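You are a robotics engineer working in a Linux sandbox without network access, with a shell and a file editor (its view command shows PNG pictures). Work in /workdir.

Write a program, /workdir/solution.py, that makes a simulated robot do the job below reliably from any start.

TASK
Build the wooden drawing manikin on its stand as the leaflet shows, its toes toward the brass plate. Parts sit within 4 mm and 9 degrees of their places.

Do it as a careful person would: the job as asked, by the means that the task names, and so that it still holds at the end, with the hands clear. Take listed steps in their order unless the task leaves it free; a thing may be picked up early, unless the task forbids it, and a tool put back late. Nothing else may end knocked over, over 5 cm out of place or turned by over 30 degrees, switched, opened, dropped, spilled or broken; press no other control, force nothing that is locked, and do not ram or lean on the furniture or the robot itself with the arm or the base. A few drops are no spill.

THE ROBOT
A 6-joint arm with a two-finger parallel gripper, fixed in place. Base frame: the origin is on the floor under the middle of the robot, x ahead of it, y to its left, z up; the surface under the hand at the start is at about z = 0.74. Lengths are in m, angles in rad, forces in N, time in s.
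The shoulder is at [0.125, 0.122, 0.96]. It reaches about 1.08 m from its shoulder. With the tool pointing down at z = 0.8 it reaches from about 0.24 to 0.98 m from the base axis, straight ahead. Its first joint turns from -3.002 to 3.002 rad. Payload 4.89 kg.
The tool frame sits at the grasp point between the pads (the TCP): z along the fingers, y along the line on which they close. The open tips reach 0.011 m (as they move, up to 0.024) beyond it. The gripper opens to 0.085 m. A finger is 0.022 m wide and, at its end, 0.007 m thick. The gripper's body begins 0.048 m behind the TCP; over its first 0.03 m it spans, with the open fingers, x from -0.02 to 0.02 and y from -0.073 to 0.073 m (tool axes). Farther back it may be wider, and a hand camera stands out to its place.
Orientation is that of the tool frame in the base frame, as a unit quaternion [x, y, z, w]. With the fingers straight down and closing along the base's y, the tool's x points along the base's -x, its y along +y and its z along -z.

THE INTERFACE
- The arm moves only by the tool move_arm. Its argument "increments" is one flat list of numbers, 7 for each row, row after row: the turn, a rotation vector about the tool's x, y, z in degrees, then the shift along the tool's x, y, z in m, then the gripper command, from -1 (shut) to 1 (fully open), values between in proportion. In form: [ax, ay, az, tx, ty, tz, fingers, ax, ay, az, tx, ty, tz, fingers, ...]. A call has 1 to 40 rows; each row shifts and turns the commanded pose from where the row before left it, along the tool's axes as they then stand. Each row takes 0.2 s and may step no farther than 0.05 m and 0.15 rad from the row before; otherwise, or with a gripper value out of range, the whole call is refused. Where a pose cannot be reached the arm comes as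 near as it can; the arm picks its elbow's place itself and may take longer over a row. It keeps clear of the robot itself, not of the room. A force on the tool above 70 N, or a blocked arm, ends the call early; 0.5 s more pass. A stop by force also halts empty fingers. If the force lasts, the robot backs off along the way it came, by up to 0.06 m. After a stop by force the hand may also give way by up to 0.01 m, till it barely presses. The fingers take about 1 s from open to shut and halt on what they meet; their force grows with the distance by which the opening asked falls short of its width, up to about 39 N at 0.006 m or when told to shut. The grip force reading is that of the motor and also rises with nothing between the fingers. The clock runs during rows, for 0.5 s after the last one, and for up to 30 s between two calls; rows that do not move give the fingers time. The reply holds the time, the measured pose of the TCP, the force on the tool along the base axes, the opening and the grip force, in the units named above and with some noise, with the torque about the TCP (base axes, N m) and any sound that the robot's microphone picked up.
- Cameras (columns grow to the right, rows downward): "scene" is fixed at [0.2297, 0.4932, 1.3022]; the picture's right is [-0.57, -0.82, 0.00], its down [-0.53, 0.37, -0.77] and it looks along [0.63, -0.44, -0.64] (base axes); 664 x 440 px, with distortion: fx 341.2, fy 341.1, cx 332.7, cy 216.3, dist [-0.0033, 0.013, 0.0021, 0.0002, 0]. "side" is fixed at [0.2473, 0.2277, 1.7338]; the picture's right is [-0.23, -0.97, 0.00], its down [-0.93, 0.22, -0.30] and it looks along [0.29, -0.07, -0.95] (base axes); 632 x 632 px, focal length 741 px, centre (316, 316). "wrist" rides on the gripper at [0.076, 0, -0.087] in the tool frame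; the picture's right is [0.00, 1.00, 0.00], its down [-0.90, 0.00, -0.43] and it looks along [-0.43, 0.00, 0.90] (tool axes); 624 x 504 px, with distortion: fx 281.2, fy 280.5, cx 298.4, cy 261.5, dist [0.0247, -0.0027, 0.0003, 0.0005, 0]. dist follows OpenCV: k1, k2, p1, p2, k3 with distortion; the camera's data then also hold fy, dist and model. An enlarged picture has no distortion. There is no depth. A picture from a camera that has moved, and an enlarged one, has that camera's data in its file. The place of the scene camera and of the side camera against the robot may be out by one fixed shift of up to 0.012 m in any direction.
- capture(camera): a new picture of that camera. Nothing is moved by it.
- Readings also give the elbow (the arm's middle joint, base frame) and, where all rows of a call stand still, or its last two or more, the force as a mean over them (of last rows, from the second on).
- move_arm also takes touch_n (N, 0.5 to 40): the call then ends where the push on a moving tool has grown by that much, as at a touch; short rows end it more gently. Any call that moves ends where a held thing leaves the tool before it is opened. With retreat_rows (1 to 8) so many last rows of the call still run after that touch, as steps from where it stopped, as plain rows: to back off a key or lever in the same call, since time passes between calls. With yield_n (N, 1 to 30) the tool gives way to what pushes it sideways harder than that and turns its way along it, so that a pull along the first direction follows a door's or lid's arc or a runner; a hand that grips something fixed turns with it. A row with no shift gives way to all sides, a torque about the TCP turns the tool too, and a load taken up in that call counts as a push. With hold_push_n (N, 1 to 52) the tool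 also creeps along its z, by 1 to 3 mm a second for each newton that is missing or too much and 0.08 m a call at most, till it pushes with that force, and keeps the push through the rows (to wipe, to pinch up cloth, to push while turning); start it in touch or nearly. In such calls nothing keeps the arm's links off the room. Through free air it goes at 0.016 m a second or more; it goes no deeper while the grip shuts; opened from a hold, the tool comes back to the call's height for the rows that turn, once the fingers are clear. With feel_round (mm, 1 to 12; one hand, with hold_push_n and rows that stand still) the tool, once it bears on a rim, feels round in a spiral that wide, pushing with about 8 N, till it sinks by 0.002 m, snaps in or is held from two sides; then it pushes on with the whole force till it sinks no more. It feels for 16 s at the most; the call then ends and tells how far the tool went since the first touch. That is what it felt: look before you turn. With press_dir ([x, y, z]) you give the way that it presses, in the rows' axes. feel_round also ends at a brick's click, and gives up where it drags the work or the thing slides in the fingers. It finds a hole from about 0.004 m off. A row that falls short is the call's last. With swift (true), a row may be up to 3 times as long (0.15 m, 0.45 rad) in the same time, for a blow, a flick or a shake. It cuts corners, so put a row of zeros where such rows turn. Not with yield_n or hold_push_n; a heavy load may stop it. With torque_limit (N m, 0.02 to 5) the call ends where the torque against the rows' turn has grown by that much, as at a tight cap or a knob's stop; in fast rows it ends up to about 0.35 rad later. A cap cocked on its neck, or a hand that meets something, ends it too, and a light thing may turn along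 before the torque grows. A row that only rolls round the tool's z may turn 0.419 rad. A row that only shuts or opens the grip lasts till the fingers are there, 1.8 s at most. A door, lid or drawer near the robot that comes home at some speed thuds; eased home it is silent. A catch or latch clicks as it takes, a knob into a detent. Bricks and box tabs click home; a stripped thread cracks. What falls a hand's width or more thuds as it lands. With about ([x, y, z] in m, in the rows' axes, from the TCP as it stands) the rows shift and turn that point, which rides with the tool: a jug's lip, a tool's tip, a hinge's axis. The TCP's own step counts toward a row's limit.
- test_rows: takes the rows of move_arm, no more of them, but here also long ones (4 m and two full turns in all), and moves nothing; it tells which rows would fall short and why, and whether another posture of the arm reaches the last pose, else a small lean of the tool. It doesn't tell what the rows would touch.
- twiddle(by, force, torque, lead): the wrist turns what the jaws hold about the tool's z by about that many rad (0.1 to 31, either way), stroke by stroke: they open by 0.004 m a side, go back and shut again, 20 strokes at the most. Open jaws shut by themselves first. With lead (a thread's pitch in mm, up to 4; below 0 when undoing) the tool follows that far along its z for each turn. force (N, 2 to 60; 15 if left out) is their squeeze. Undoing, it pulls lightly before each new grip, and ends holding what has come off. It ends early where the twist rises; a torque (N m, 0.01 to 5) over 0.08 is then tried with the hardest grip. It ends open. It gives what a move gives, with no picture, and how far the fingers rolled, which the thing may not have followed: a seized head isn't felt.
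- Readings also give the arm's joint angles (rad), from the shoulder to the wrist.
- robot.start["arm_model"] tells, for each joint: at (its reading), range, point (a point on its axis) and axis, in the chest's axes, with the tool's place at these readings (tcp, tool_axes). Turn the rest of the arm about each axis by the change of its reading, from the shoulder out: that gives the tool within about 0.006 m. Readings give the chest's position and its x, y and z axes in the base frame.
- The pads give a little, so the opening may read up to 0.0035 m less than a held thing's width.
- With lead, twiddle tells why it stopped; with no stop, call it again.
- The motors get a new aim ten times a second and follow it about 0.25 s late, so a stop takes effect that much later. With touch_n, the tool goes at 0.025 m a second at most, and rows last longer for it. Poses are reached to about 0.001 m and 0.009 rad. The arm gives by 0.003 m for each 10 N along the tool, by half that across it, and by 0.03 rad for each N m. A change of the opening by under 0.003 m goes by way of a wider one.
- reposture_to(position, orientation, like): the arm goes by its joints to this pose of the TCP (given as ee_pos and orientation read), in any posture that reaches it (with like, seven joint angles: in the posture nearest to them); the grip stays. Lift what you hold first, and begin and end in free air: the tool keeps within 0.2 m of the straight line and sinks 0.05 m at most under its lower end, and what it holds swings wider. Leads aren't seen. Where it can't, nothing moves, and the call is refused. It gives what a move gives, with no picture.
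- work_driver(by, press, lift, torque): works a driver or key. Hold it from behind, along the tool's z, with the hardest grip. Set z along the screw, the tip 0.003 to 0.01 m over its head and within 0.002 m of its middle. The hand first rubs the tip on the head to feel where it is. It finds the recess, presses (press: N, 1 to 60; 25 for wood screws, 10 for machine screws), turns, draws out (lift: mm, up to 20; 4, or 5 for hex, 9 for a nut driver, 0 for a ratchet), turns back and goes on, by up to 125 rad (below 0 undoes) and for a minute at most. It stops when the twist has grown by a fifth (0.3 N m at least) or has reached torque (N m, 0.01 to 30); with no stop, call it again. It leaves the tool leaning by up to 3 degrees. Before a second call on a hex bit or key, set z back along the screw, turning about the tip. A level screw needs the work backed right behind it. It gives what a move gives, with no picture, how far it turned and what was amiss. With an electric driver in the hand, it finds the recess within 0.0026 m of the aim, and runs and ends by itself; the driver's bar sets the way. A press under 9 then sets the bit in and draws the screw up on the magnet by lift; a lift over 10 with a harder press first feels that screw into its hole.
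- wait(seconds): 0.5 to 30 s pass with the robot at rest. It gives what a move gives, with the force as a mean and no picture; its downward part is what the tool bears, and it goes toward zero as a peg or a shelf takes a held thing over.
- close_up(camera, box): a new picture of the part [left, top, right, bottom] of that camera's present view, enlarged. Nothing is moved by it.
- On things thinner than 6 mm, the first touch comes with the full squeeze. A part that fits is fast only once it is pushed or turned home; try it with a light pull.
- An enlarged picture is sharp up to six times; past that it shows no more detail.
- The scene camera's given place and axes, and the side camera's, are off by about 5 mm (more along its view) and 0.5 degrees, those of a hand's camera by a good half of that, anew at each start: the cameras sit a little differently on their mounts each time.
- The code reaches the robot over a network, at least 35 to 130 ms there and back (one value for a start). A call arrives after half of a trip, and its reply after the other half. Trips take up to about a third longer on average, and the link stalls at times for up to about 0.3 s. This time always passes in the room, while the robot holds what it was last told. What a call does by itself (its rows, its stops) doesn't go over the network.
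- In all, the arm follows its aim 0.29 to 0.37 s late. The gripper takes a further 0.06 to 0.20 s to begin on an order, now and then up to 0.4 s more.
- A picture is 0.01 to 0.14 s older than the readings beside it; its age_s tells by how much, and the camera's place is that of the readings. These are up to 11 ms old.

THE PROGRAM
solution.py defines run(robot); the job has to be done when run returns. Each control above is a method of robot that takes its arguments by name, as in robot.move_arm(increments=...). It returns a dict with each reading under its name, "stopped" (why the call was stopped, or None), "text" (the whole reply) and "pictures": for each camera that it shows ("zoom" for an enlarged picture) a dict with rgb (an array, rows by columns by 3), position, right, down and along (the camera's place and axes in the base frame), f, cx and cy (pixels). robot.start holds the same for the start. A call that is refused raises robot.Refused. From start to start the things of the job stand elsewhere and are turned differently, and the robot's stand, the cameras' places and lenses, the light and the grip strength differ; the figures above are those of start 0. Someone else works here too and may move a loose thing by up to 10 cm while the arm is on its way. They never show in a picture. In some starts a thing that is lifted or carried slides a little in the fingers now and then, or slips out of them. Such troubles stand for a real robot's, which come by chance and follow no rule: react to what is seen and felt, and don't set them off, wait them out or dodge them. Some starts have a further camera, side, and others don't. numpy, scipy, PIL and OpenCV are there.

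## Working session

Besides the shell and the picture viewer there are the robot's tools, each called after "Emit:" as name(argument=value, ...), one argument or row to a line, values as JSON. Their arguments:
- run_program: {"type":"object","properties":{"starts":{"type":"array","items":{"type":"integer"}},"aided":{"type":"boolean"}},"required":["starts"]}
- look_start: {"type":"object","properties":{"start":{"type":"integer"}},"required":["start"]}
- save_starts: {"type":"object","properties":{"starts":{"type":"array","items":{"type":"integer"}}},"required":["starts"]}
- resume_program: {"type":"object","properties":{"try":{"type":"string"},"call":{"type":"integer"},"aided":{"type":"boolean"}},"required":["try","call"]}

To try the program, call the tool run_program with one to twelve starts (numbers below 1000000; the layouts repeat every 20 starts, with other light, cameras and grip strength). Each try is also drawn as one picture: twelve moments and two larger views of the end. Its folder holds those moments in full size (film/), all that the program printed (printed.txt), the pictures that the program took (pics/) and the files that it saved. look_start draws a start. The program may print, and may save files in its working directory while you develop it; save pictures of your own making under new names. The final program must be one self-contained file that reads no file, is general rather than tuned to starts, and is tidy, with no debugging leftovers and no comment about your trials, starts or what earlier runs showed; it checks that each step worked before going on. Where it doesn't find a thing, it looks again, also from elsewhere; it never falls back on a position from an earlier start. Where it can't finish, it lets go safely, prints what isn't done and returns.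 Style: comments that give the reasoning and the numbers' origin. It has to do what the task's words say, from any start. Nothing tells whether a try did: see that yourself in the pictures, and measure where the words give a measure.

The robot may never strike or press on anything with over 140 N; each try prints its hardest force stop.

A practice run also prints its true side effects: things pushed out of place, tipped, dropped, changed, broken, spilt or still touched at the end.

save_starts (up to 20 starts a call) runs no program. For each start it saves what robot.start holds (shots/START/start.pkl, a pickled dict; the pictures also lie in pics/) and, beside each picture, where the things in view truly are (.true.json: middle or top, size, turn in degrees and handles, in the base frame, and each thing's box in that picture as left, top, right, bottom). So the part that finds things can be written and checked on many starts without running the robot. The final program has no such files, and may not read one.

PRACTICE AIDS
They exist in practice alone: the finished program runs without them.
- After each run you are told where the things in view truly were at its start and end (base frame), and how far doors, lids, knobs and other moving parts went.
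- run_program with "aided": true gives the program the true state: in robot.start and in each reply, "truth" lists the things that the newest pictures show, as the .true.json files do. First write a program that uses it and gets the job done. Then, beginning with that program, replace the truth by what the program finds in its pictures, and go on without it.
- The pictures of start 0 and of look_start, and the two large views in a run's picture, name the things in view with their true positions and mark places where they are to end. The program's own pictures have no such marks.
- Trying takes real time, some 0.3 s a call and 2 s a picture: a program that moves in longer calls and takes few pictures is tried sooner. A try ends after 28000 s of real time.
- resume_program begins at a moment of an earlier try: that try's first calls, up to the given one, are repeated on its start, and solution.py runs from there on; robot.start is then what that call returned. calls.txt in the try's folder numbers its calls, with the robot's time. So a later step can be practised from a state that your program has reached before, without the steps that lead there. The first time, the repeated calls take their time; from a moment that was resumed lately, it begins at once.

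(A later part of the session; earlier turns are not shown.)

```bash
cd /workdir; cat src/a_base.py src/b_kin.py src/c_arm.py src/d_shapes.py
```

```text
"""Build the wooden drawing manikin on its stand.

Lengths are in mm and angles in degrees unless a name says otherwise; a pose is a 4 x 4 matrix.
"""
import collections
import contextlib
import functools
import itertools

import cv2
import numpy as np
from scipy.spatial import ConvexHull, KDTree
from scipy.spatial.transform import Rotation


class Trouble(Exception):
    """A step did not work out; the text says which."""


class NoWay(Trouble):
    """The hand can't get to where it should."""


class Lost(Trouble):
    """A part is not where it was thought to be."""

    def __init__(self, thing, text):
        super().__init__(f"the {thing.kind} {text}")
        self.thing = thing


class Hopeless(Exception):
    """Looking and trying again has not helped."""


# ---------------------------------------------------------------- poses

def frame(turn=np.eye(3), place=(0, 0, 0)):
    pose = np.eye(4)
    pose[:3, :3] = turn
    pose[:3, 3] = place
    return pose


def shift(x, y, z):
    return frame(place=(x, y, z))


def twist(v):
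    """The pose with shift v[:3] and rotation vector v[3:] (rad)."""
    return frame(cv2.Rodrigues(np.asarray(v[3:6], float))[0], v[:3])


def about(axis, degrees):
    v = np.zeros(6)
    v[3 + "xyz".index(axis)] = np.radians(degrees)
    return twist(v)


def upright(place, yaw):
    return shift(*place) @ about("z", yaw)


def inverse(pose):
    return np.linalg.inv(pose)


def moved(pose, points):
    return np.asarray(points, float) @ pose[:3, :3].T + pose[:3, 3]


def rotvec(pose):
    return Rotation.from_matrix(pose[:3, :3]).as_rotvec()


def yaw_of(pose):
    return np.degrees(np.arctan2(pose[1, 0] - pose[0, 1], pose[0, 0] + pose[1, 1]))


def lean_of(pose):
    return np.degrees(np.arccos(np.clip(pose[2, 2], -1, 1)))


def wrapped(degrees, period=360):
    return (degrees + period / 2) % period - period / 2


def apart(a, b):
    """Distance and angle between two poses."""
    step = inverse(a) @ b
    return np.linalg.norm(step[:3, 3]), np.degrees(np.linalg.norm(rotvec(step)))


def unit(v):
    return np.asarray(v, float) / np.linalg.norm(v)


def pointing(azimuth, tilt):
    """The tool pointing down, its camera side toward the azimuth, its body leaning that way by tilt."""
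    return about("z", azimuth) @ about("y", tilt) @ about("x", 180)


def line(a, b, step, turn=7.0):
    """Poses from a (left out) straight to b, no more than step and turn apart."""
    length, angle = apart(a, b)
    count = int(max(1, np.ceil(length / step - 1e-6), np.ceil(angle / turn - 1e-6)))
    spin = rotvec(inverse(a) @ b)
    return [shift(*(b[:3, 3] - a[:3, 3]) * t) @ a @ twist(np.r_[0, 0, 0, spin * t])
            for t in np.arange(1, count + 1) / count]

# ---------------------------------------------------------------- the arm's kinematics

class Kinematics:
    """Closed-form kinematics of the arm in the elbow-up, wrist-down posture in which it starts."""

    def __init__(self, start):
        model = start["arm_model"]
        point, axis = np.array(model["point"]) * 1000, np.array(model["axis"])
        across, outward, tool = axis[1], -axis[5], axis[6]
        tcp = np.array(model["tcp"]) * 1000
        self.chest = frame(Rotation.from_matrix(np.array(start["chest axes"]).T).as_matrix(),
                           np.array(start["chest position"]) * 1000) @ shift(*point[0][:2], point[1][2])
        self.upper = np.linalg.norm(np.cross(point[3] - point[1], across))
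        self.fore = np.linalg.norm(np.cross(point[4] - point[3], across))
        self.offset = (point[5] - point[0]) @ across
        self.wrist = (point[6] - point[5]) @ outward
        self.hand = (tcp - point[5]) @ tool
        # 0.06 rad inside each joint's range leaves room for the small corrections near a goal.
        self.limits = np.delete(np.array(model["range"]), 2, 0) + [0.06, -0.06]

    def joints(self, pose):
        """The six joint angles (rad) for a pose of the TCP, or None if it is out of reach."""
        pose = inverse(self.chest) @ pose
        x, z = pose[:3, 0], pose[:3, 2]
        centre = pose[:3, 3] - self.hand * z
        radius = np.hypot(centre[0], centre[1])
        if radius < self.offset + 50:
            return None
        q1 = np.arctan2(centre[1], centre[0]) - np.arcsin(self.offset / radius)
        ahead, across = np.array([np.cos(q1), np.sin(q1), 0]), np.array([-np.sin(q1), np.cos(q1), 0])
        if abs(across @ z) > 0.9:
            return None
        outward = unit(np.cross(z, across))
        wrist = centre - self.wrist * outward
        r, h = wrist @ ahead, wrist[2]
        bend = (r * r + h * h - self.upper ** 2 - self.fore ** 2) / (2 * self.upper * self.fore)
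        if not -1 < bend < np.cos(0.3):   # straighter than 0.3 rad, the arm is nearly singular
            return None
        q3 = np.arccos(bend)
        q2 = np.arctan2(r, h) - np.arctan2(self.fore * np.sin(q3), self.upper + self.fore * bend)
        if q3 > 2.77 - 0.075 * q2:        # 0.02 rad before test_rows has the wrist meet the arm's own base
            return None
        q4 = q2 + q3 - np.arctan2(-outward[2], outward @ ahead)
        q = np.array([q1, q2, q3, q4, np.arccos(across @ z), np.arctan2(np.cross(x, outward) @ z, -outward @ x)])
        return q if np.all((q > self.limits[:, 0]) & (q < self.limits[:, 1])) else None

    def chain(self, q):
        """The TCP's pose, and the arm's links as (end, end, radius)."""
        turned = self.chest @ about("z", np.degrees(q[0]))
        upper = turned @ about("y", np.degrees(q[1]))
        fore = upper @ shift(0, 0, self.upper) @ about("y", np.degrees(q[2]))
        wrist = fore @ shift(0, self.offset, self.fore) @ about("y", -np.degrees(q[3]))
        hand = wrist @ shift(self.wrist, 0, 0) @ about("x", 90 - np.degrees(q[4])) @ pointing(180 - np.degrees(q[5]), 0)
        # The joint housings of a UR5e: 58 mm in radius up to the elbow, 42 mm in the wrist, where they also stand
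        # out crosswise. The forearm takes up as much room as its thicker end, up to 68 mm beyond the wrist's axis.
        links = [(upper, (0, self.offset, 0), (0, self.offset, self.upper), 58),
                 (fore, (0, -10, 0), (0, self.offset + 20, 0), 58),
                 (fore, (0, 7, 0), (0, 7, self.fore + 10), 58),
                 (fore, (0, 0, self.fore), (0, self.offset, self.fore), 50),
                 (wrist, (-15, 0, 0), (self.wrist, 0, 0), 50),
                 (hand, (0, 0, -25), (0, 0, 70), 42)]
        return hand @ shift(0, 0, self.hand), [(*moved(pose, [a, b]), radius) for pose, a, b, radius in links]

    def swing(self, a, b, step):
        """Poses from a (left out) to b along a straight line in the joints, which never winds a joint past its end."""
        qa, qb = self.joints(a), self.joints(b)
        if qa is None or qb is None:
            return None
        samples = [self.chain(qa + (qb - qa) * t)[0] for t in np.linspace(0, 1, 7)]
        spans = np.array([apart(p, q) for p, q in zip(samples, samples[1:])]).max(0) * 6
        count = int(max(1, np.ceil(spans[0] / step), np.ceil(spans[1] / 8)))
        return [self.chain(qa + (qb - qa) * t)[0] for t in np.arange(1, count) / count] + [b]

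# ---------------------------------------------------------------- the arm and its camera

OPEN = 85.0


class View:
    """One undistorted picture of the wrist camera, with the tool's pose and opening as it was taken."""

    def __init__(self, picture, tool, gap):
        self.rgb, self.tool, self.gap = picture["rgb"], tool, gap
        self.f = picture["f"]
        self.centre = np.array([picture["cx"], picture["cy"]]) - 0.5   # pixel centres lie on whole numbers
        self.size = np.array(self.rgb.shape[1::-1])

    def without(self, cast):
        """Take a colour cast out."""
        self.rgb = np.clip(self.rgb / cast, 0, 255).round().astype(np.uint8)
        return self

    def pixels(self, points):
        """Where points, given in the camera's frame, lie in the picture."""
        return self.f * points[..., :2] / np.maximum(points[..., 2:], 1.0) + self.centre

    def rays(self, pixels):
        return np.c_[(pixels - self.centre) / self.f, np.ones(len(pixels))]


class Arm:
    """Turns lists of poses into the robot's rows, and keeps track of the pose that is commanded."""

    # The arm stays within 1 mm and 0.009 rad of its aim, about evenly spread.
    SCATTER = np.diag([0.5 ** 2] * 3 + [0.004 ** 2] * 3)

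    def __init__(self, robot):
        self.robot = robot
        self.kin = Kinematics(robot.start)
        self.note(robot.start)
        self.aim, self.aim_doubt, self.opening = self.pose, self.SCATTER, OPEN
        self.trail = []   # the poses that the tool has gone through
        self.lens, self.cast = robot.start["pictures"]["wrist"], np.ones(3)
        axes = np.c_[self.lens["right"], self.lens["down"], self.lens["along"]]
        self.mount = inverse(self.pose) @ frame(Rotation.from_matrix(axes).as_matrix(),
                                                np.array(self.lens["position"]) * 1000)

    def note(self, reply):
        self.pose = frame(Rotation.from_quat(reply["orientation"]).as_matrix(), np.array(reply["ee_pos"]) * 1000)
        self.joints = np.delete(reply["joint angles"], 2)   # the third of the seven readings is always 0
        self.gap = reply["finger_gap"] * 1000
        self.force = np.array(reply.get("mean force", reply["force"]))

    def rows(self, poses):
        rows = []
        for before, pose in zip([self.aim] + poses, poses):
            step = inverse(before) @ pose
            rows += [*np.degrees(rotvec(step)), *step[:3, 3] / 1000, self.opening / OPEN * 2 - 1]
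        return [float(value) for value in rows]

    def objections(self, poses):
        """Ask the robot, which alone knows its own body and masts: would it fall short of any pose; and of the last?"""
        sampled = poses[::-((len(poses) + 39) // 40)][::-1]
        text = self.robot.test_rows(increments=self.rows(sampled))["text"]
        return "fall short" in text, f" {len(sampled)} (" in text

    def send(self, poses, **options):
        """One call of move_arm. Tells whether it ended at a touch; any other early end is trouble."""
        reply = self.robot.move_arm(increments=self.rows(poses), **options)
        self.note(reply)
        stopped = reply["stopped"] or next((key for key in reply if "out of reach" in key), None)
        self.trail += poses[:np.argmin([apart(pose, self.pose)[0] for pose in poses])] if stopped else poses
        if not stopped:
            back = inverse(poses[-1]) @ self.aim
            carry = np.kron(np.eye(2), back[:3, :3])
            carry[:3, 3:] = np.cross(back[:3, 3], back[:3, :3].T).T
            self.aim, self.aim_doubt = poses[-1], carry @ self.aim_doubt @ carry.T + 0.03 * self.SCATTER
        elif "as much as was asked" in stopped:
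            # After a touch the aim lies on the rows' line, as far along as the tool got.
            way = unit(poses[-1][:3, 3] - self.aim[:3, 3] + 1e-9)
            self.aim = shift(*way * (way @ (self.pose[:3, 3] - self.aim[:3, 3]))) @ self.aim
        else:
            self.aim, self.aim_doubt = self.pose, 4 * self.SCATTER
            raise Trouble(f"the arm did not arrive ({stopped})")
        return bool(stopped)

    def learn_aim(self):
        """Rows are steps from an aim that no reading gives, so a Kalman filter learns it from poses in free air."""
        miss = inverse(self.aim) @ self.pose
        gain = self.aim_doubt @ np.linalg.inv(self.aim_doubt + self.SCATTER)
        self.aim = self.aim @ twist(gain @ np.r_[miss[:3, 3], rotvec(miss)])
        self.aim_doubt = (np.eye(6) - gain) @ self.aim_doubt

    def follow(self, poses, **options):
        """Two still rows at the end make up for the arm's lag of 0.37 s. Tells whether it ended at a touch."""
        poses = poses + [poses[-1]] * 2
        return any(self.send(poses[first:first + 40], **options) for first in range(0, len(poses), 40))

    def travel(self, poses):
        """Go through free air."""
        self.follow(poses)
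        self.learn_aim()

    def go(self, goal, step=20):
        self.travel(line(self.aim, goal, step))

    def feel(self, goal, force, step=4):
        """Go straight to goal, unless the push on the tool grows by force (N) first. Tells whether it touched."""
        return self.follow(line(self.aim, goal, step), touch_n=force)

    def rest(self):
        """Stand still for the mean force, which is three times as steady as one reading."""
        self.note(self.robot.wait(seconds=0.5))

    def fingers(self, opening):
        """A row that only works the fingers lasts till they are there."""
        self.opening = min(opening, OPEN)
        self.send([self.aim])

    def picture(self, box=None):
        height, width = self.lens["rgb"].shape[:2]
        reply = self.robot.close_up(camera="wrist", box=[int(v) for v in box or (0, 0, width, height)])
        return View(reply["pictures"]["zoom"], self.pose, self.gap).without(self.cast)

# ---------------------------------------------------------------- the shapes of the kit
# The sizes were measured from enlarged pictures, to about 0.1 mm. A part's origin is the mouth of its
# socket, its z is up as it sits in the manikin, its x runs from shoulder to shoulder, the toes point to -y.

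class Piece:
    """A convex piece of a thing. Edges are looked for only between pieces of different colour."""

    def __init__(self, points, colour):
        self.points, self.colour = np.asarray(points, float), colour
        self.hull = ConvexHull(self.points)
        _, distinct = np.unique(np.round(self.hull.equations, 4), axis=0, return_index=True)
        self.planes = self.hull.equations[distinct]
        self.middle = (self.points.min(0) + self.points.max(0)) / 2
        self.radius = np.linalg.norm(self.points - self.middle, axis=1).max()

    def entry(self, origin, rays):
        """How far along each ray it is entered; infinite for a miss."""
        slope = rays @ self.planes[:, :3].T
        reach = -(self.planes[:, :3] @ origin + self.planes[:, 3]) / np.where(slope == 0, 1e-12, slope)
        enter = np.where(slope < 0, reach, -np.inf).max(1)
        leave = np.where(slope >= 0, reach, np.inf).min(1)
        return np.where((enter < leave) & (enter > 0), enter, np.inf)

    def skin(self, spacing):
        """Points all over its surface, about spacing apart."""
        points = []
        for corners in self.points[self.hull.simplices]:
            count = int(np.ceil(1.5 * np.linalg.norm(corners - np.roll(corners, 1, 0), axis=1).max() / spacing))
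            i, j = np.triu_indices(count + 1)
            points.append(np.c_[i, j - i, count - j] / count @ corners)
        points = np.vstack([self.points] + points)
        return points[np.unique(np.floor(points / spacing), axis=0, return_index=True)[1]]


class Shape:
    def __init__(self, pieces, spacing=2.5):
        self.pieces = pieces
        self.corners = np.vstack([piece.points for piece in pieces])
        self.cloud = np.vstack([piece.skin(spacing) for piece in pieces])
        self.low, self.high = self.corners.min(0), self.corners.max(0)
        self.middle, self.radius = (self.low + self.high) / 2, np.linalg.norm(self.high - self.low) / 2
        volumes = [piece.hull.volume for piece in pieces]
        self.mass_centre = np.average([piece.points.mean(0) for piece in pieces], axis=0, weights=volumes)


def turned(rings, colour="wood", at=np.eye(4), sides=32, squareness=2.0):
    """A piece through rings (z, radius) or (z, half width, half depth)."""
    angle = np.arange(sides) * 2 * np.pi / sides
    c, s = np.cos(angle), np.sin(angle)
    scale = (abs(c) ** squareness + abs(s) ** squareness) ** (-1 / squareness)
    points = [np.c_[ring[1] * c * scale, ring[-1] * s * scale, np.full(sides, ring[0])] for ring in rings]
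    return Piece(moved(at, np.vstack(points)), colour)


def block(rings, colour="wood", at=np.eye(4)):
    """A piece through rectangles (z, half width, half depth)."""
    return Piece(moved(at, [(i * x, j * y, z) for z, x, y in rings for i in (1, -1) for j in (1, -1)]), colour)


def peg(z, x=0):
    return turned([(z - 1, 3), (z + 8.2, 3), (z + 10, 1.6)], at=shift(x, 0, 0), sides=16)


def slot(z):
    return block([(z - 0.1, 2.25, 5.25), (z + 0.02, 2.25, 5.25)], "hole")


def sideways(z):
    return shift(0, 0, z) @ about("y", 90)


def stand_shape():
    pieces = [turned([(0, 70), (16, 70), (20, 65)], "dark", shift(0, -6, 0), sides=48),
              block([(20, 19.7, 5.7), (20.6, 19.7, 5.7)], "brass", shift(0, -56, 0)),
              block([(20, 2, 5), (229, 2, 5), (233, 0.6, 3)], "steel")]
    for x in (-16, 16):
        pieces += [block([(20, 4, 6), (24, 4, 6), (26, 3.3, 5.3)], at=shift(x, -19, 0)),
                   turned([(20, 3), (48, 3), (50, 1.6)], "steel", shift(x, 0, 0), sides=16)]
    return Shape(pieces, 3.0)


def chest_shape():
    pieces = [turned([(0, 18.9, 12.1), (13.9, 24.2, 14.2), (33.1, 28.7, 16.65), (39.2, 28.8, 16.95),
                      (46.2, 25.3, 15)], squareness=2.6),
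              turned([(46, 6.7), (57.15, 6.7)]), peg(57.15)]
    for side in (-1, 1):
        pieces += [turned([(23.3, 4.3), (26, 8.4), (29.7, 10.36), (34.07, 10.96)], at=shift(42 * side, 0, 0)),
                   block([(32, 4, 2.77), (42.6, 4, 2.77), (44.1, 3, 1.77)], at=shift(42 * side, 0, 0)),
                   turned([(25 * side, 4.5), (35 * side, 4.5)], at=sideways(29.2), sides=16)]
    return Shape(pieces)


LEAFLET_LEAN = np.tan(np.radians(30))


def leaflet_shape():
    """An A3 page that leans back toward +y from the middle of its foot, and its prop: a tent with open ends."""
    sides = [((0, 7), (148.5, 264), "paper"), ((150, 262), (191, 0), "none"), ((1, 0), (191, 0), "none")]
    return Shape([Piece([(x, y + d, z + d) for x in (-210, 210) for y, z in ends for d in (0, 1)], colour)
                  for *ends, colour in sides], 8.0)


SOLE = [(4.8, 11.8), (8.8, 6.9), (10.8, -27.1), (5.75, -34.9)]
SHAPES = {
    "stand": stand_shape(),
    "foot": Shape([Piece([(side * x, y, z) for x, y in SOLE for side in (1, -1) for z in (0, 11.7)], "wood"),
                   turned([(11, 6), (13.5, 8), (16.4, 8.5), (18.9, 8.06), (20, 7.05)]),
                   turned([(19.9, 3.2), (20.02, 3.2)], "hole", sides=16)]),
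    "shin": Shape([turned([(0, 7.3), (3, 7.5), (33.4, 9.7), (44.3, 9.2), (46.1, 7.1)]),
                   turned([(46, 6.3), (49, 8.76), (52.5, 9.83), (56.1, 9.15), (58, 7.6)]), peg(58)]),
    "thigh": Shape([turned([(0, 9.27), (3.2, 9.98), (38.1, 12.36), (46.2, 11.25), (48.3, 8.7)]),
                    turned([(48.2, 7.5), (51.35, 10.08), (54.4, 11.02), (58.3, 10), (60, 8.14)], "dark"), peg(60)]),
    "pelvis": Shape([turned([(0, 28.1, 14.7), (2.8, 28.7, 16.06), (11.2, 28.95, 16.1), (24, 25.2, 14),
                             (28, 19.7, 10.9)], squareness=2.6), slot(28)]),
    "waist ball": Shape([turned([(0, 9.6), (3.7, 12.1), (9, 13.2), (14, 12.15), (18, 9.5)]), slot(18)]),
    "chest": chest_shape(),
    "head": Shape([turned([(0, 7.17), (4.5, 10.26), (12.4, 12.8), (21.85, 14.3), (30, 13.45), (36, 10.54),
                           (39.2, 6), (40, 2.5)])]),
    "upper arm": Shape([turned([(0, 10.5), (2.7, 10.96), (8.2, 10.4), (11.95, 8.4), (13.7, 6.35), (15.66, 1.64)]),
                        turned([(8, 5.8), (16, 7.5), (36, 7.5), (47, 5.64)], at=sideways(7.62), sides=24),
                        turned([(0, 5.1), (3.1, 7.5), (8.4, 8.33), (14.57, 6.6)], at=shift(52, 0, 0)),
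                        peg(14.57, 52)]),
    "forearm": Shape([turned([(0, 6.9), (2, 7.06), (13.9, 7.43), (33.8, 5.83), (35.9, 3.93)]),
                      turned([(35.8, 3.3), (38.3, 5.25), (40.8, 3.65)]),
                      turned([(40.8, 4.2, 2.8), (45.7, 7.8, 3.7), (52.7, 8.5, 3.7), (60.9, 7, 2.9), (65, 3, 1.06)],
                             sides=24)]),
    "rack": Shape([block([(0, 90, 60), (12, 90, 60)], "blue")], 4.0),
    "leaflet": leaflet_shape(),
}


EITHER_WAY, ROUND = (0, 180), range(0, 360, 15)
# The turns about its own z after which a part looks and fits the same.
ALIKE = {"foot": [0], "shin": ROUND, "thigh": ROUND, "pelvis": EITHER_WAY, "waist ball": EITHER_WAY,
         "chest": EITHER_WAY, "head": ROUND, "upper arm": [0], "forearm": EITHER_WAY}


# The ways in which a part can lie: which of its axes is then roughly up. Its first is the way that it sits.
LYING = {"foot": ["+z", "+x", "-x", "-z"], "shin": ["+z", "+y"], "thigh": ["+z", "+y"], "pelvis": ["+z", "+y", "-z"],
         "waist ball": ["+z", "+y", "+x"], "chest": ["+z", "+y"], "head": ["+z", "+y"],
         "upper arm": ["+z", "+y", "-y"], "forearm": ["+z", "+y"]}


@functools.cache
def rests(kind):
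    """The poses in which a part lies still on the plane z = 0, its centre of mass over the origin."""
    shape, poses = SHAPES[kind], []
    corners = shape.corners - shape.mass_centre
    for sign, axis in LYING[kind]:
        up = np.eye(3)["xyz".index(axis)] * (1 if sign == "+" else -1)
        pose = frame(Rotation.align_vectors([[0, 0, 1]], [up])[0].as_matrix())
        for _ in range(100):   # tip it by half degrees for as long as that lowers it more than a facet's edge would
            pose = max([shift(0, 0, 0.002) @ pose] + [about(tip, angle) @ pose for tip in "xy" for angle in (-0.5, 0.5)],
                       key=lambda tipped: moved(tipped, corners)[:, 2].min())
            pose[:3, 3] = 0
        poses.append(shift(0, 0, -moved(pose, corners)[:, 2].min()) @ pose @ shift(*-shape.mass_centre))
    return poses


# Let go with this tilt, a part drops into its rest: about half the angle at which it would tip the other way.
RIGHTS_ITSELF = {"foot": 27, "pelvis": 25, "waist ball": 22, "upper arm": 25, "chest": 10, "head": 8}


def landings(kind, rest):
    """The poses on the plane z = 0 in which a part may be let go so as to end in rest."""
    tilt = RIGHTS_ITSELF.get(kind)
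    poses = [rest] + [rest @ about(axis, sign * tilt) for axis in "xy" for sign in (1, -1) if tilt and abs(rest[2, "xy".index(axis)]) < 0.5]
    return [shift(0, 0, -moved(pose, SHAPES[kind].corners)[:, 2].min()) @ pose for pose in poses]


class Thing:
    """A shape at a pose in the base frame."""

    def __init__(self, kind, pose):
        self.kind, self.shape, self.pose = kind, SHAPES[kind], pose

    @property
    def middle(self):
        return moved(self.pose, self.shape.middle)

    @property
    def corners(self):
        return moved(self.pose, self.shape.corners)


def fingertip(gap):
    """How far the tips reach beyond the TCP: the fingers swing on links 57.5 mm long, from 11 mm when open."""
    return np.sqrt(57.5 ** 2 - (gap / 2 - 5.5) ** 2) - 33


def hand_boxes(gap):
    """The hand as boxes (low corner, high corner) in the tool frame, for its half at y > 0."""
    tip, pad = fingertip(gap), gap / 2
    return np.array([[(-11, pad, tip - 38), (11, pad + 7.5, tip)],                  # pad
                     [(-11, pad + 5, tip - 38), (11, pad + 13, tip - 8)],           # back of the finger
                     [(-14, pad + 1, tip - 55), (14, pad + 31, tip - 36)],          # knuckle
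                     [(-20, pad / 2 + 3, -70), (20, pad + 16, tip - 48)],           # inner link
                     [(-14, pad, -95), (14, 56 + 0.4 * pad, tip - 55)],             # outer link
                     [(-20, -1, -95), (20, 40, -48)],                               # palm
                     [(-38, -1, -175), (38, 42, -78)],                              # body
                     [(-56, -1, -128), (-30, 20, -78)],                             # box on its back
                     [(30, -1, -140), (102, 20, -80)]])                             # camera and bracket


@functools.cache
def finger_pieces(gap):
    """What of the hand its own camera can see, a little oversize."""
    pieces = []
    for low, high in hand_boxes(gap)[:6] + np.array([[-1], [1]]):
        corners = np.array(list(itertools.product(*zip(low, high))))
        pieces += [Piece(corners * [1, side, 1], "hand") for side in (1, -1)]
    return pieces
```

```bash
cd /workdir; cat src/f_plan.py
```

```text
# ---------------------------------------------------------------- keeping clear of things

FAR = 30.0          # clearances are worked out only up to this
CARRY_HEIGHT = 80   # on its way the hand stays this far over the table: over the tallest loose part, wherever it is
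CARRY_STEP = 20     # for each row of 0.2 s with a part in the fingers
CUBE = np.array(list(itertools.product((-1, 1), repeat=3)))


def box_distance(points, boxes):
    """The least distance from any of the points to any of the boxes (low corner, high corner)."""
    points = points[np.all((points > boxes[:, 0].min(0) - FAR) & (points < boxes[:, 1].max(0) + FAR), axis=1)]
    if not len(points):
        return FAR
    outside = np.maximum(np.maximum(boxes[:, :1] - points, points - boxes[:, 1:]), 0)
    return min(FAR, np.sqrt((outside ** 2).sum(2).min()))


def segment_distance(points, a, b):
    share = np.clip((points - a) @ (b - a) / ((b - a) @ (b - a)), 0, 1)
    return np.linalg.norm(points - a - share[..., None] * (b - a), axis=-1)


def box_corners(boxes):
    return (boxes.mean(1)[:, None] + CUBE * (boxes[:, 1:] - boxes[:, :1]) / 2).reshape(-1, 3)


def hand_corners(tool, gap, load=None):
    """The corners of the boxes round the hand and its load, in the base frame."""
    half = box_corners(hand_boxes(gap))
    return moved(tool, np.vstack([half, half * (1, -1, 1)] + ([moved(load.grip, box_corners(load.box))] if load else [])))


def hand_bottom(tool, gap, load=None):
    return hand_corners(tool, gap, load)[:, 2].min()


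class Load:
    """A part in the fingers: grip is its pose in the tool frame."""

    def __init__(self, thing, grip, gap):
        self.thing, self.grip, self.gap = thing, grip, gap
        self.likeness = None
        self.box = np.array([[thing.shape.low, thing.shape.high]])


class Room:
    """What is known to stand on the table, and ways for the arm between those things."""

    def __init__(self, kin):
        self.kin = kin
        self.table = 740.0   # as the robot's description gives it, till the stand has been measured
        self.things = []
        self.built = []      # of these, the stand and what is on it
        self.stand = self.rack = self.leaflet = None

    def clearance(self, tool, gap, load=None, but=None, going_up=False):
        """The room left round arm, hand and load; negative out of reach. With going_up, what is lower doesn't count."""
        q = self.kin.joints(tool)
        if q is None:
            return -1.0
        links, boxes, bottom = self.kin.chain(q)[1], hand_boxes(gap), hand_bottom(tool, gap, load)
        # The robot keeps hand and wrist about 200 mm from its own column, and would fall short of such a pose.
        column = moved(tool, [(0, 0, 0), (100, 0, -100), (0, 0, -self.kin.hand)]) - self.kin.chest[:3, 3]
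        if np.hypot(column[:, 0], column[:, 1]).min() < 215 or hand_bottom(tool, gap) < self.table + 0.5:
            return -1.0
        least = FAR
        if self.leaflet:
            # The wall may be right behind the leaflet's prop, and need not be quite parallel to it.
            ends = [moved(tool, (60, 0, -110))] + [end for link in links[2:] for end in link[:2]]
            least = min(least, 170 - 45 - moved(inverse(self.leaflet.pose), ends)[:, 1].max())
        for thing in self.things:
            if thing is but or (load and thing is load.thing):
                continue
            middle, reach = thing.middle, thing.shape.radius + FAR
            near_links = [link for link in links if segment_distance(middle, *link[:2]) < reach + link[2]]
            if not near_links and np.linalg.norm(middle - moved(tool, (0, 0, -60))) > reach + 135:
                continue
            cloud = moved(thing.pose, thing.shape.cloud)
            if going_up:
                cloud = cloud[cloud[:, 2] > bottom - 0.8]
            if not len(cloud):
                continue
            points = moved(inverse(tool), cloud)
            if load:
                least = min(least, box_distance(moved(inverse(load.grip), points), load.box))
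            points[:, 1] = np.abs(points[:, 1])
            least = min(least, box_distance(points, boxes))
            for a, b, radius in near_links:
                least = min(least, segment_distance(cloud[::3], a, b).min() - radius - 6)
        return least

    def keeps_off(self, tool, gap):
        """Whether the hand would be clear of the stand even if someone had shifted it by 100 mm."""
        points = hand_corners(tool, gap) - self.stand.pose[:3, 3]
        built = np.vstack([thing.corners for thing in self.built]) - self.stand.pose[:3, 3]
        built = built[built[:, 2] > points[:, 2].min() - 15]
        if not len(built):
            return True
        points = points[points[:, 2] < built[:, 2].max() + 15]
        return np.hypot(points[:, 0], points[:, 1]).min() > np.hypot(built[:, 0], built[:, 1]).max() + 115

    def passable(self, tool, gap, load=None):
        return hand_bottom(tool, gap, load) > self.table + CARRY_HEIGHT - 5 and self.clearance(tool, gap, load) > 18

    def way_out(self, corners, gap, load, step):
        """The poses through corners, of which the first may be close to things and the last is in open space; or None.
        A pause at each corner keeps the lagging arm from cutting it."""
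        if not self.passable(corners[-1], gap, load):
            return None
        left = self.clearance(corners[0], gap, load, going_up=True)
        least, poses = np.clip(left / 2, 0.5, 10), [corners[0]]
        # If it touches something at first, the hand has 25 mm to get clear of that, and a load a limb's length.
        grace = left < 1
        for a, b in zip(corners, corners[1:]):
            length, rise, gone = apart(a, b)[0], b[2, 3] - a[2, 3], 0
            while gone < length - 1:
                # Steps of little more than the room that is left can't jump the rod.
                gone = min(length, gone + max(left, 0) + 3)
                pose, brushing = shift(*(b - a)[:3, 3] * gone / length) @ a, grace and rise > 30 and gone < 70
                left = self.clearance(pose, gap, None if brushing else load, load and load.thing, going_up=rise > -1)
                if left <= (-0.5 if grace and gone <= 25 else least):
                    return None
            if length > 1:
                poses, grace = poses + line(a, b, step) + [b] * 2, False
        return poses

    def exits(self, pose, top, gap):
        """Ways for the empty hand from pose to open space at the height top: straight up, or first out from under
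        the manikin or the leaflet; and then as far from the stand as is needed."""
        away = unit((moved(pose, (0, 0, -80)) - self.stand.pose[:3, 3]) * (1, 1, 0) + 1e-6)
        inward = unit((self.kin.chest[:3, 3] - pose[:3, 3]) * (1, 1, 0))
        steps = [moved(about("z", turn), away * distance) for turn in (0, 60, -60) for distance in (60, 130)]
        for aside in [pose] + [shift(*step) @ pose for step in steps] + [pose @ shift(0, 0, -60)]:
            # Far out, the arm gets higher only by drawing in.
            rise = max(0, top - aside[2, 3])
            lifts = (shift(*inward * distance + (0, 0, rise)) @ aside for distance in range(0, 200, 20))
            raised = next((lift for lift in lifts if self.kin.joints(lift) is not None), pose)
            outs = (shift(*away * distance) @ raised for distance in range(0, 240, 30))
            outside = next((out for out in outs if self.keeps_off(out, gap)), None)
            way = outside is not None and self.way_out([pose, aside, raised, outside], gap, None, 45)
            if way:
                yield way

    def heights(self, lowest):
        """The heights of the TCP at which a way across is sought: up to where the hand is well over all things."""
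        return np.arange(lowest, self.table + 560, 35)

    def is_trapped(self, pose, gap):
        return not any(way for top in self.heights(pose[2, 3])[::-1] for way in self.exits(pose, top, gap))

    def swings(self, a, b):
        """Ways from a to b: one swing of the joints, or two that go wider round the robot's column."""
        direct = self.kin.swing(a, b, 45)
        if direct:
            yield direct
            middle = direct[len(direct) // 2]
            middle = shift(*unit((middle[:3, 3] - self.kin.chest[:3, 3]) * (1, 1, 0)) * 130) @ middle
            halves = self.kin.swing(a, middle, 45), self.kin.swing(middle, b, 45)
            if all(halves):
                yield halves[0] + halves[1]

    def routes(self, start, goal, gaps):
        """Clear ways for the empty hand, the lowest first. Each is two lists of poses: through open space, and in
        to the goal. gaps are the fingers' openings for the two."""
        for top in self.heights(min(start[2, 3], goal[2, 3])):
            outs = list(itertools.islice(self.exits(start, top, gaps[0]), 2))
            ins = list(itertools.islice(self.exits(goal, top, gaps[1]), 2)) if outs else []
            for out, back in itertools.product(outs, ins):
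                for across in self.swings(out[-1], back[-1]):
                    if all(self.keeps_off(pose, gaps[0]) and self.passable(pose, gaps[0]) for pose in across):
                        yield out[1:] + across, back[-2::-1]

    def glide(self, a, b, via, load):
        """Clear poses that take the load level and straight from a over the points via to b; or None.
        The hand turns as in a swing of the joints."""
        qa, qb, middle = self.kin.joints(a), self.kin.joints(b), moved(load.grip, load.thing.shape.middle)
        corners = np.array([moved(a, middle)[:2], *via, moved(b, middle)[:2]])
        lengths = np.r_[0, np.cumsum(np.linalg.norm(np.diff(corners, axis=0), axis=1))]
        count = max(len(self.kin.swing(a, b, 45)), int(lengths[-1] / CARRY_STEP) + 1)
        bottom, poses = hand_bottom(a, load.gap, load), [a]
        for share in np.arange(1, count + 1) / count:
            turn = frame(self.kin.chain(qa + (qb - qa) * share)[0][:3, :3])
            place = [np.interp(share * lengths[-1], lengths, values) for values in corners.T] - moved(turn, middle)[:2]
            pose = shift(*place, bottom - hand_bottom(turn, load.gap, load)) @ turn
            if not self.passable(pose, load.gap, load) or np.abs(self.kin.joints(pose) - self.kin.joints(poses[-1])).max() > 0.5:
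                return None
            poses += line(poses[-1], pose, 1.5 * CARRY_STEP)
        return poses[1:]

    def carries(self, start, goal, load):
        """Clear ways with a part in the fingers, as routes gives them. A part that falls from high up or near the
        table's front edge ends on the floor, so those come first that are low, short and not in front of the stand."""
        gap, stand = load.gap, self.stand.pose[:2, 3]
        front = -self.leaflet.pose[:2, 1]
        around = [moved(about("z", angle), (1, 0, 0))[:2] for angle in range(0, 360, 30)]
        offsets = [np.zeros(2)] + [way * distance for distance in (50, 100, 160) for way in around]
        vias = [[]] + [[stand + way * distance] for distance in (90, 130, 180) for way in around]
        bottoms = [hand_bottom(pose, gap, load) for pose in (start, goal)]

        def corners(end, top, offset):
            """From the start (0) or the goal (1): up and then aside, or aside and then down."""
            pose, rise = (start, goal)[end], top - bottoms[end]
            return [pose, shift(0, 0, rise) @ pose if rise > 30 else shift(*offset, 0) @ pose, shift(*offset, rise) @ pose]

        @functools.cache
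        def way_out(end, top, index):
            pose, corner, last = corners(end, top, offsets[index])
            under = shift(*offsets[index], 0) @ pose   # for a hand that has an arm of the manikin over it
            return self.way_out([pose, corner, last], gap, load, CARRY_STEP) \
                or index and self.way_out([pose, under, last], gap, load, CARRY_STEP)

        def risk(points):
            points = np.array(points)
            weights = points[:, 2] - self.table + 2 * np.maximum(0, (points[:, :2] - stand) @ front)
            return np.linalg.norm(np.diff(points, axis=0), axis=1) @ (weights[1:] + weights[:-1])

        plans = []
        for top in [self.table + CARRY_HEIGHT + more for more in (0, 40, 100, 170, 240, 320)] + bottoms:
            out = next(filter(None, (way_out(0, top, index) for index in range(len(offsets)))), None)
            for index, offset in enumerate(offsets if out else []):
                last = [pose[:3, 3] for pose in corners(1, top, offset)[::-1]]
                plans += [(risk([start[:3, 3], out[-1][:3, 3], *[(*point, last[0][2]) for point in via], *last]),
                           out, top, index, via) for via in vias]
        for _, out, top, index, via in sorted(plans, key=lambda plan: plan[0]):
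            back = way_out(1, top, index)
            across = back and self.glide(out[-1], back[-1], via, load)
            if across:
                yield out[1:] + across, back[-2::-1]


# ---------------------------------------------------------------- choosing a grip

def across(*headings):
    """Frames whose y is a closing line square to a part's z, at these headings; with none given, at any."""
    return [about("z", heading + 90) for heading in headings or range(0, 180, 15)]


ENDWISE = [about("x", 90)]   # along a part's z: good only for moving one that has fallen over out into the open
# Where a part may be gripped: (the point between the pads, its width there, the closing lines, a cost).
# Flat or long faces come first, as they turn a part square to the pads and keep it from tipping. No grip on a foot
# has its socket off the closing line: the push on the pin would swing it round between the pads.
GRIP_SITES = {
    "foot": [((0, -11.55, 8), 46.7, across(90), 0), ((0, -11.55, 2.5), 46.7, across(90), 30),
             ((0, 0, 16.4), 17, across(*range(45, 150, 15)), 45), ((0, 0, 10), 20, ENDWISE, 40)],
    "shin": [((0, 0, 43), 19.6, across(), 0), ((0, 0, 34), 68, ENDWISE, 60)],
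    "thigh": [((0, 0, 36), 24.7, across(), 0), ((0, 0, 35), 70, ENDWISE, 60)],
    "pelvis": [((0, 0, 9), 32.2, across(90), 0), ((0, 0, 9), 57.9, across(0), 40), ((0, 0, 14), 28, ENDWISE, 0)],
    "waist ball": [((0, 0, 9), 26.4, across(90), 0), ((0, 0, 9), 26.4, across(), 20), ((0, 0, 9), 18, ENDWISE, 0)],
    "chest": [((0, 0, 35), 33.9, across(90), 0), ((0, 0, 52), 13.4, across(0), 90), ((0, 0, 33.6), 67.2, ENDWISE, 60)],
    "head": [((0, 0, 22), 28.6, across(), 0), ((0, 0, 20), 40, ENDWISE, 40)],
    "upper arm": [((26, 0, 7.6), 15, across(90), 0), ((0, 0, 6), 21.9, across(75, 90, 105), 30),
                  ((24.7, 0, 7), 71.3, across(0), 70), ((26, 0, 7.6), 15, ENDWISE, 0)],
    "forearm": [((0, 0, 22), 14.9, across(90), 0), ((0, 0, 22), 14.9, across(60, 75, 105, 120), 10),
                ((0, 0, 16), 14.9, across(), 40), ((0, 0, 32.5), 65, [about("x", 85.5), about("x", 94.5)], 60)],   # it lies aslant by 4.5
}
PITCHES = sorted({*range(-180, 180, 10), *range(-135, 180, 90), -35, 35})
TIP_CLEARANCE = 1.8   # of the fingertips over what a part stands on: the arm's 1 mm of error, and some to spare


class Grip:
    """A way to hold a part: tool is the TCP's pose in the part's frame."""

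    def __init__(self, tool, width, cost):
        self.tool, self.width, self.cost = tool, width, cost


def pad_spots(width):
    """Where on the pads a site may lie, as (cost, x, z) in the tool frame, the best first. Their middle, 5 mm beyond
    the TCP, holds best; but near the table only their lower corner gets to the site."""
    spots = []
    for x, inset in itertools.product((0, -3, 3, -6, 6, -8, 8, -10, 10), np.arange(1, fingertip(width) - 5)):
        z, cost = fingertip(width) - inset, 0.1 * x ** 2 + 12 * max(0, 3 - min(inset, 11 - abs(x)))
        spots.append((np.hypot(2 * x, z - 5) + cost / 3, cost, x, z))
    return [spot[1:] for spot in sorted(spots)]


def grips(thing, end):
    """All the grips that suit a part both as it lies and in the pose end, whatever stands around it."""
    shape, poses = thing.shape, (thing.pose, end)
    ups = np.array([pose[2, :3] for pose in poses])
    for site, width, lines, cost in GRIP_SITES[thing.kind]:
        boxes, heights = hand_boxes(width + 2), (ups @ (site - shape.corners).T).max(1)
        corners, spots = hand_corners(np.eye(4), width - 2), np.array(pad_spots(width))
        for closing, side, pitch in itertools.product(lines, (0, 180), PITCHES):
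            incline = np.abs(ups @ closing[:3, 1]).max()
            if incline > 0.6:
                continue
            turn = closing @ pointing(side, pitch)
            tool_ups = ups @ turn[:3, :3]
            slants = np.degrees(np.arccos(np.clip(-tool_ups[:, 2], -1, 1)))
            if slants.max() > 52:
                continue
            lifts = TIP_CLEARANCE - heights - (tool_ups @ corners.T).min(1)
            extra, taken = 0.015 * np.mean(slants ** 2) + 150 * incline, []
            for spot_cost, x, z in spots[np.all(spots[:, 1:] @ tool_ups[:, ::2].T <= -lifts, axis=1)]:
                if any(np.hypot(x - other_x, z - other_z) < 7 for other_x, other_z in taken):
                    continue
                tool = shift(*site) @ turn @ shift(-x, 0, -z)
                points = moved(inverse(tool), shape.cloud)
                points[:, 1] = np.abs(points[:, 1])
                if box_distance(points, boxes[:3]) > 0.2 and box_distance(points, boxes[3:]) > 2.5:
                    yield Grip(tool, width, cost + extra + spot_cost + 25 * bool(taken))
                    # Only a part that has fallen over may lie where there is room just for the pads' tips or edges.
                    if lean_of(thing.pose) < 5:
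                        break
                    taken.append((x, z))


@functools.cache
def pushes():
    """Poses in which the shut fingers can push along x, their lowest edge or corner at the origin; the steepest first.
    They never lean back, as they would then ride up on the part."""
    poses = []
    for tilt, side in [(0, 0), *itertools.product((20, 35, 50), (0, 90, -90, 45, -45))]:
        for spin in (0, 180, 90, 270):
            turn = pointing(side, tilt) @ about("z", side + spin)
            tips = moved(turn, CUBE * (11, 8, 0) + (0, 0, fingertip(0)))
            poses.append(shift(*-tips[tips[:, 2] < tips[:, 2].min() + 1].mean(0)) @ turn)
    return poses


def along_pads(tool, rise):
    """The pose higher by rise that open fingers get to without touching what is between them."""
    way = (0, 0, 1) - tool[2, 1] * tool[:3, 1]
    return shift(*way * rise / way[2]) @ tool


def crowding(clearance):
    """The cost of little room: 2 mm is the least that the arm's error allows, 12 mm is as good as free."""
    return 100 * np.exp(-clearance / 3.5) if clearance > 2 else np.inf
```

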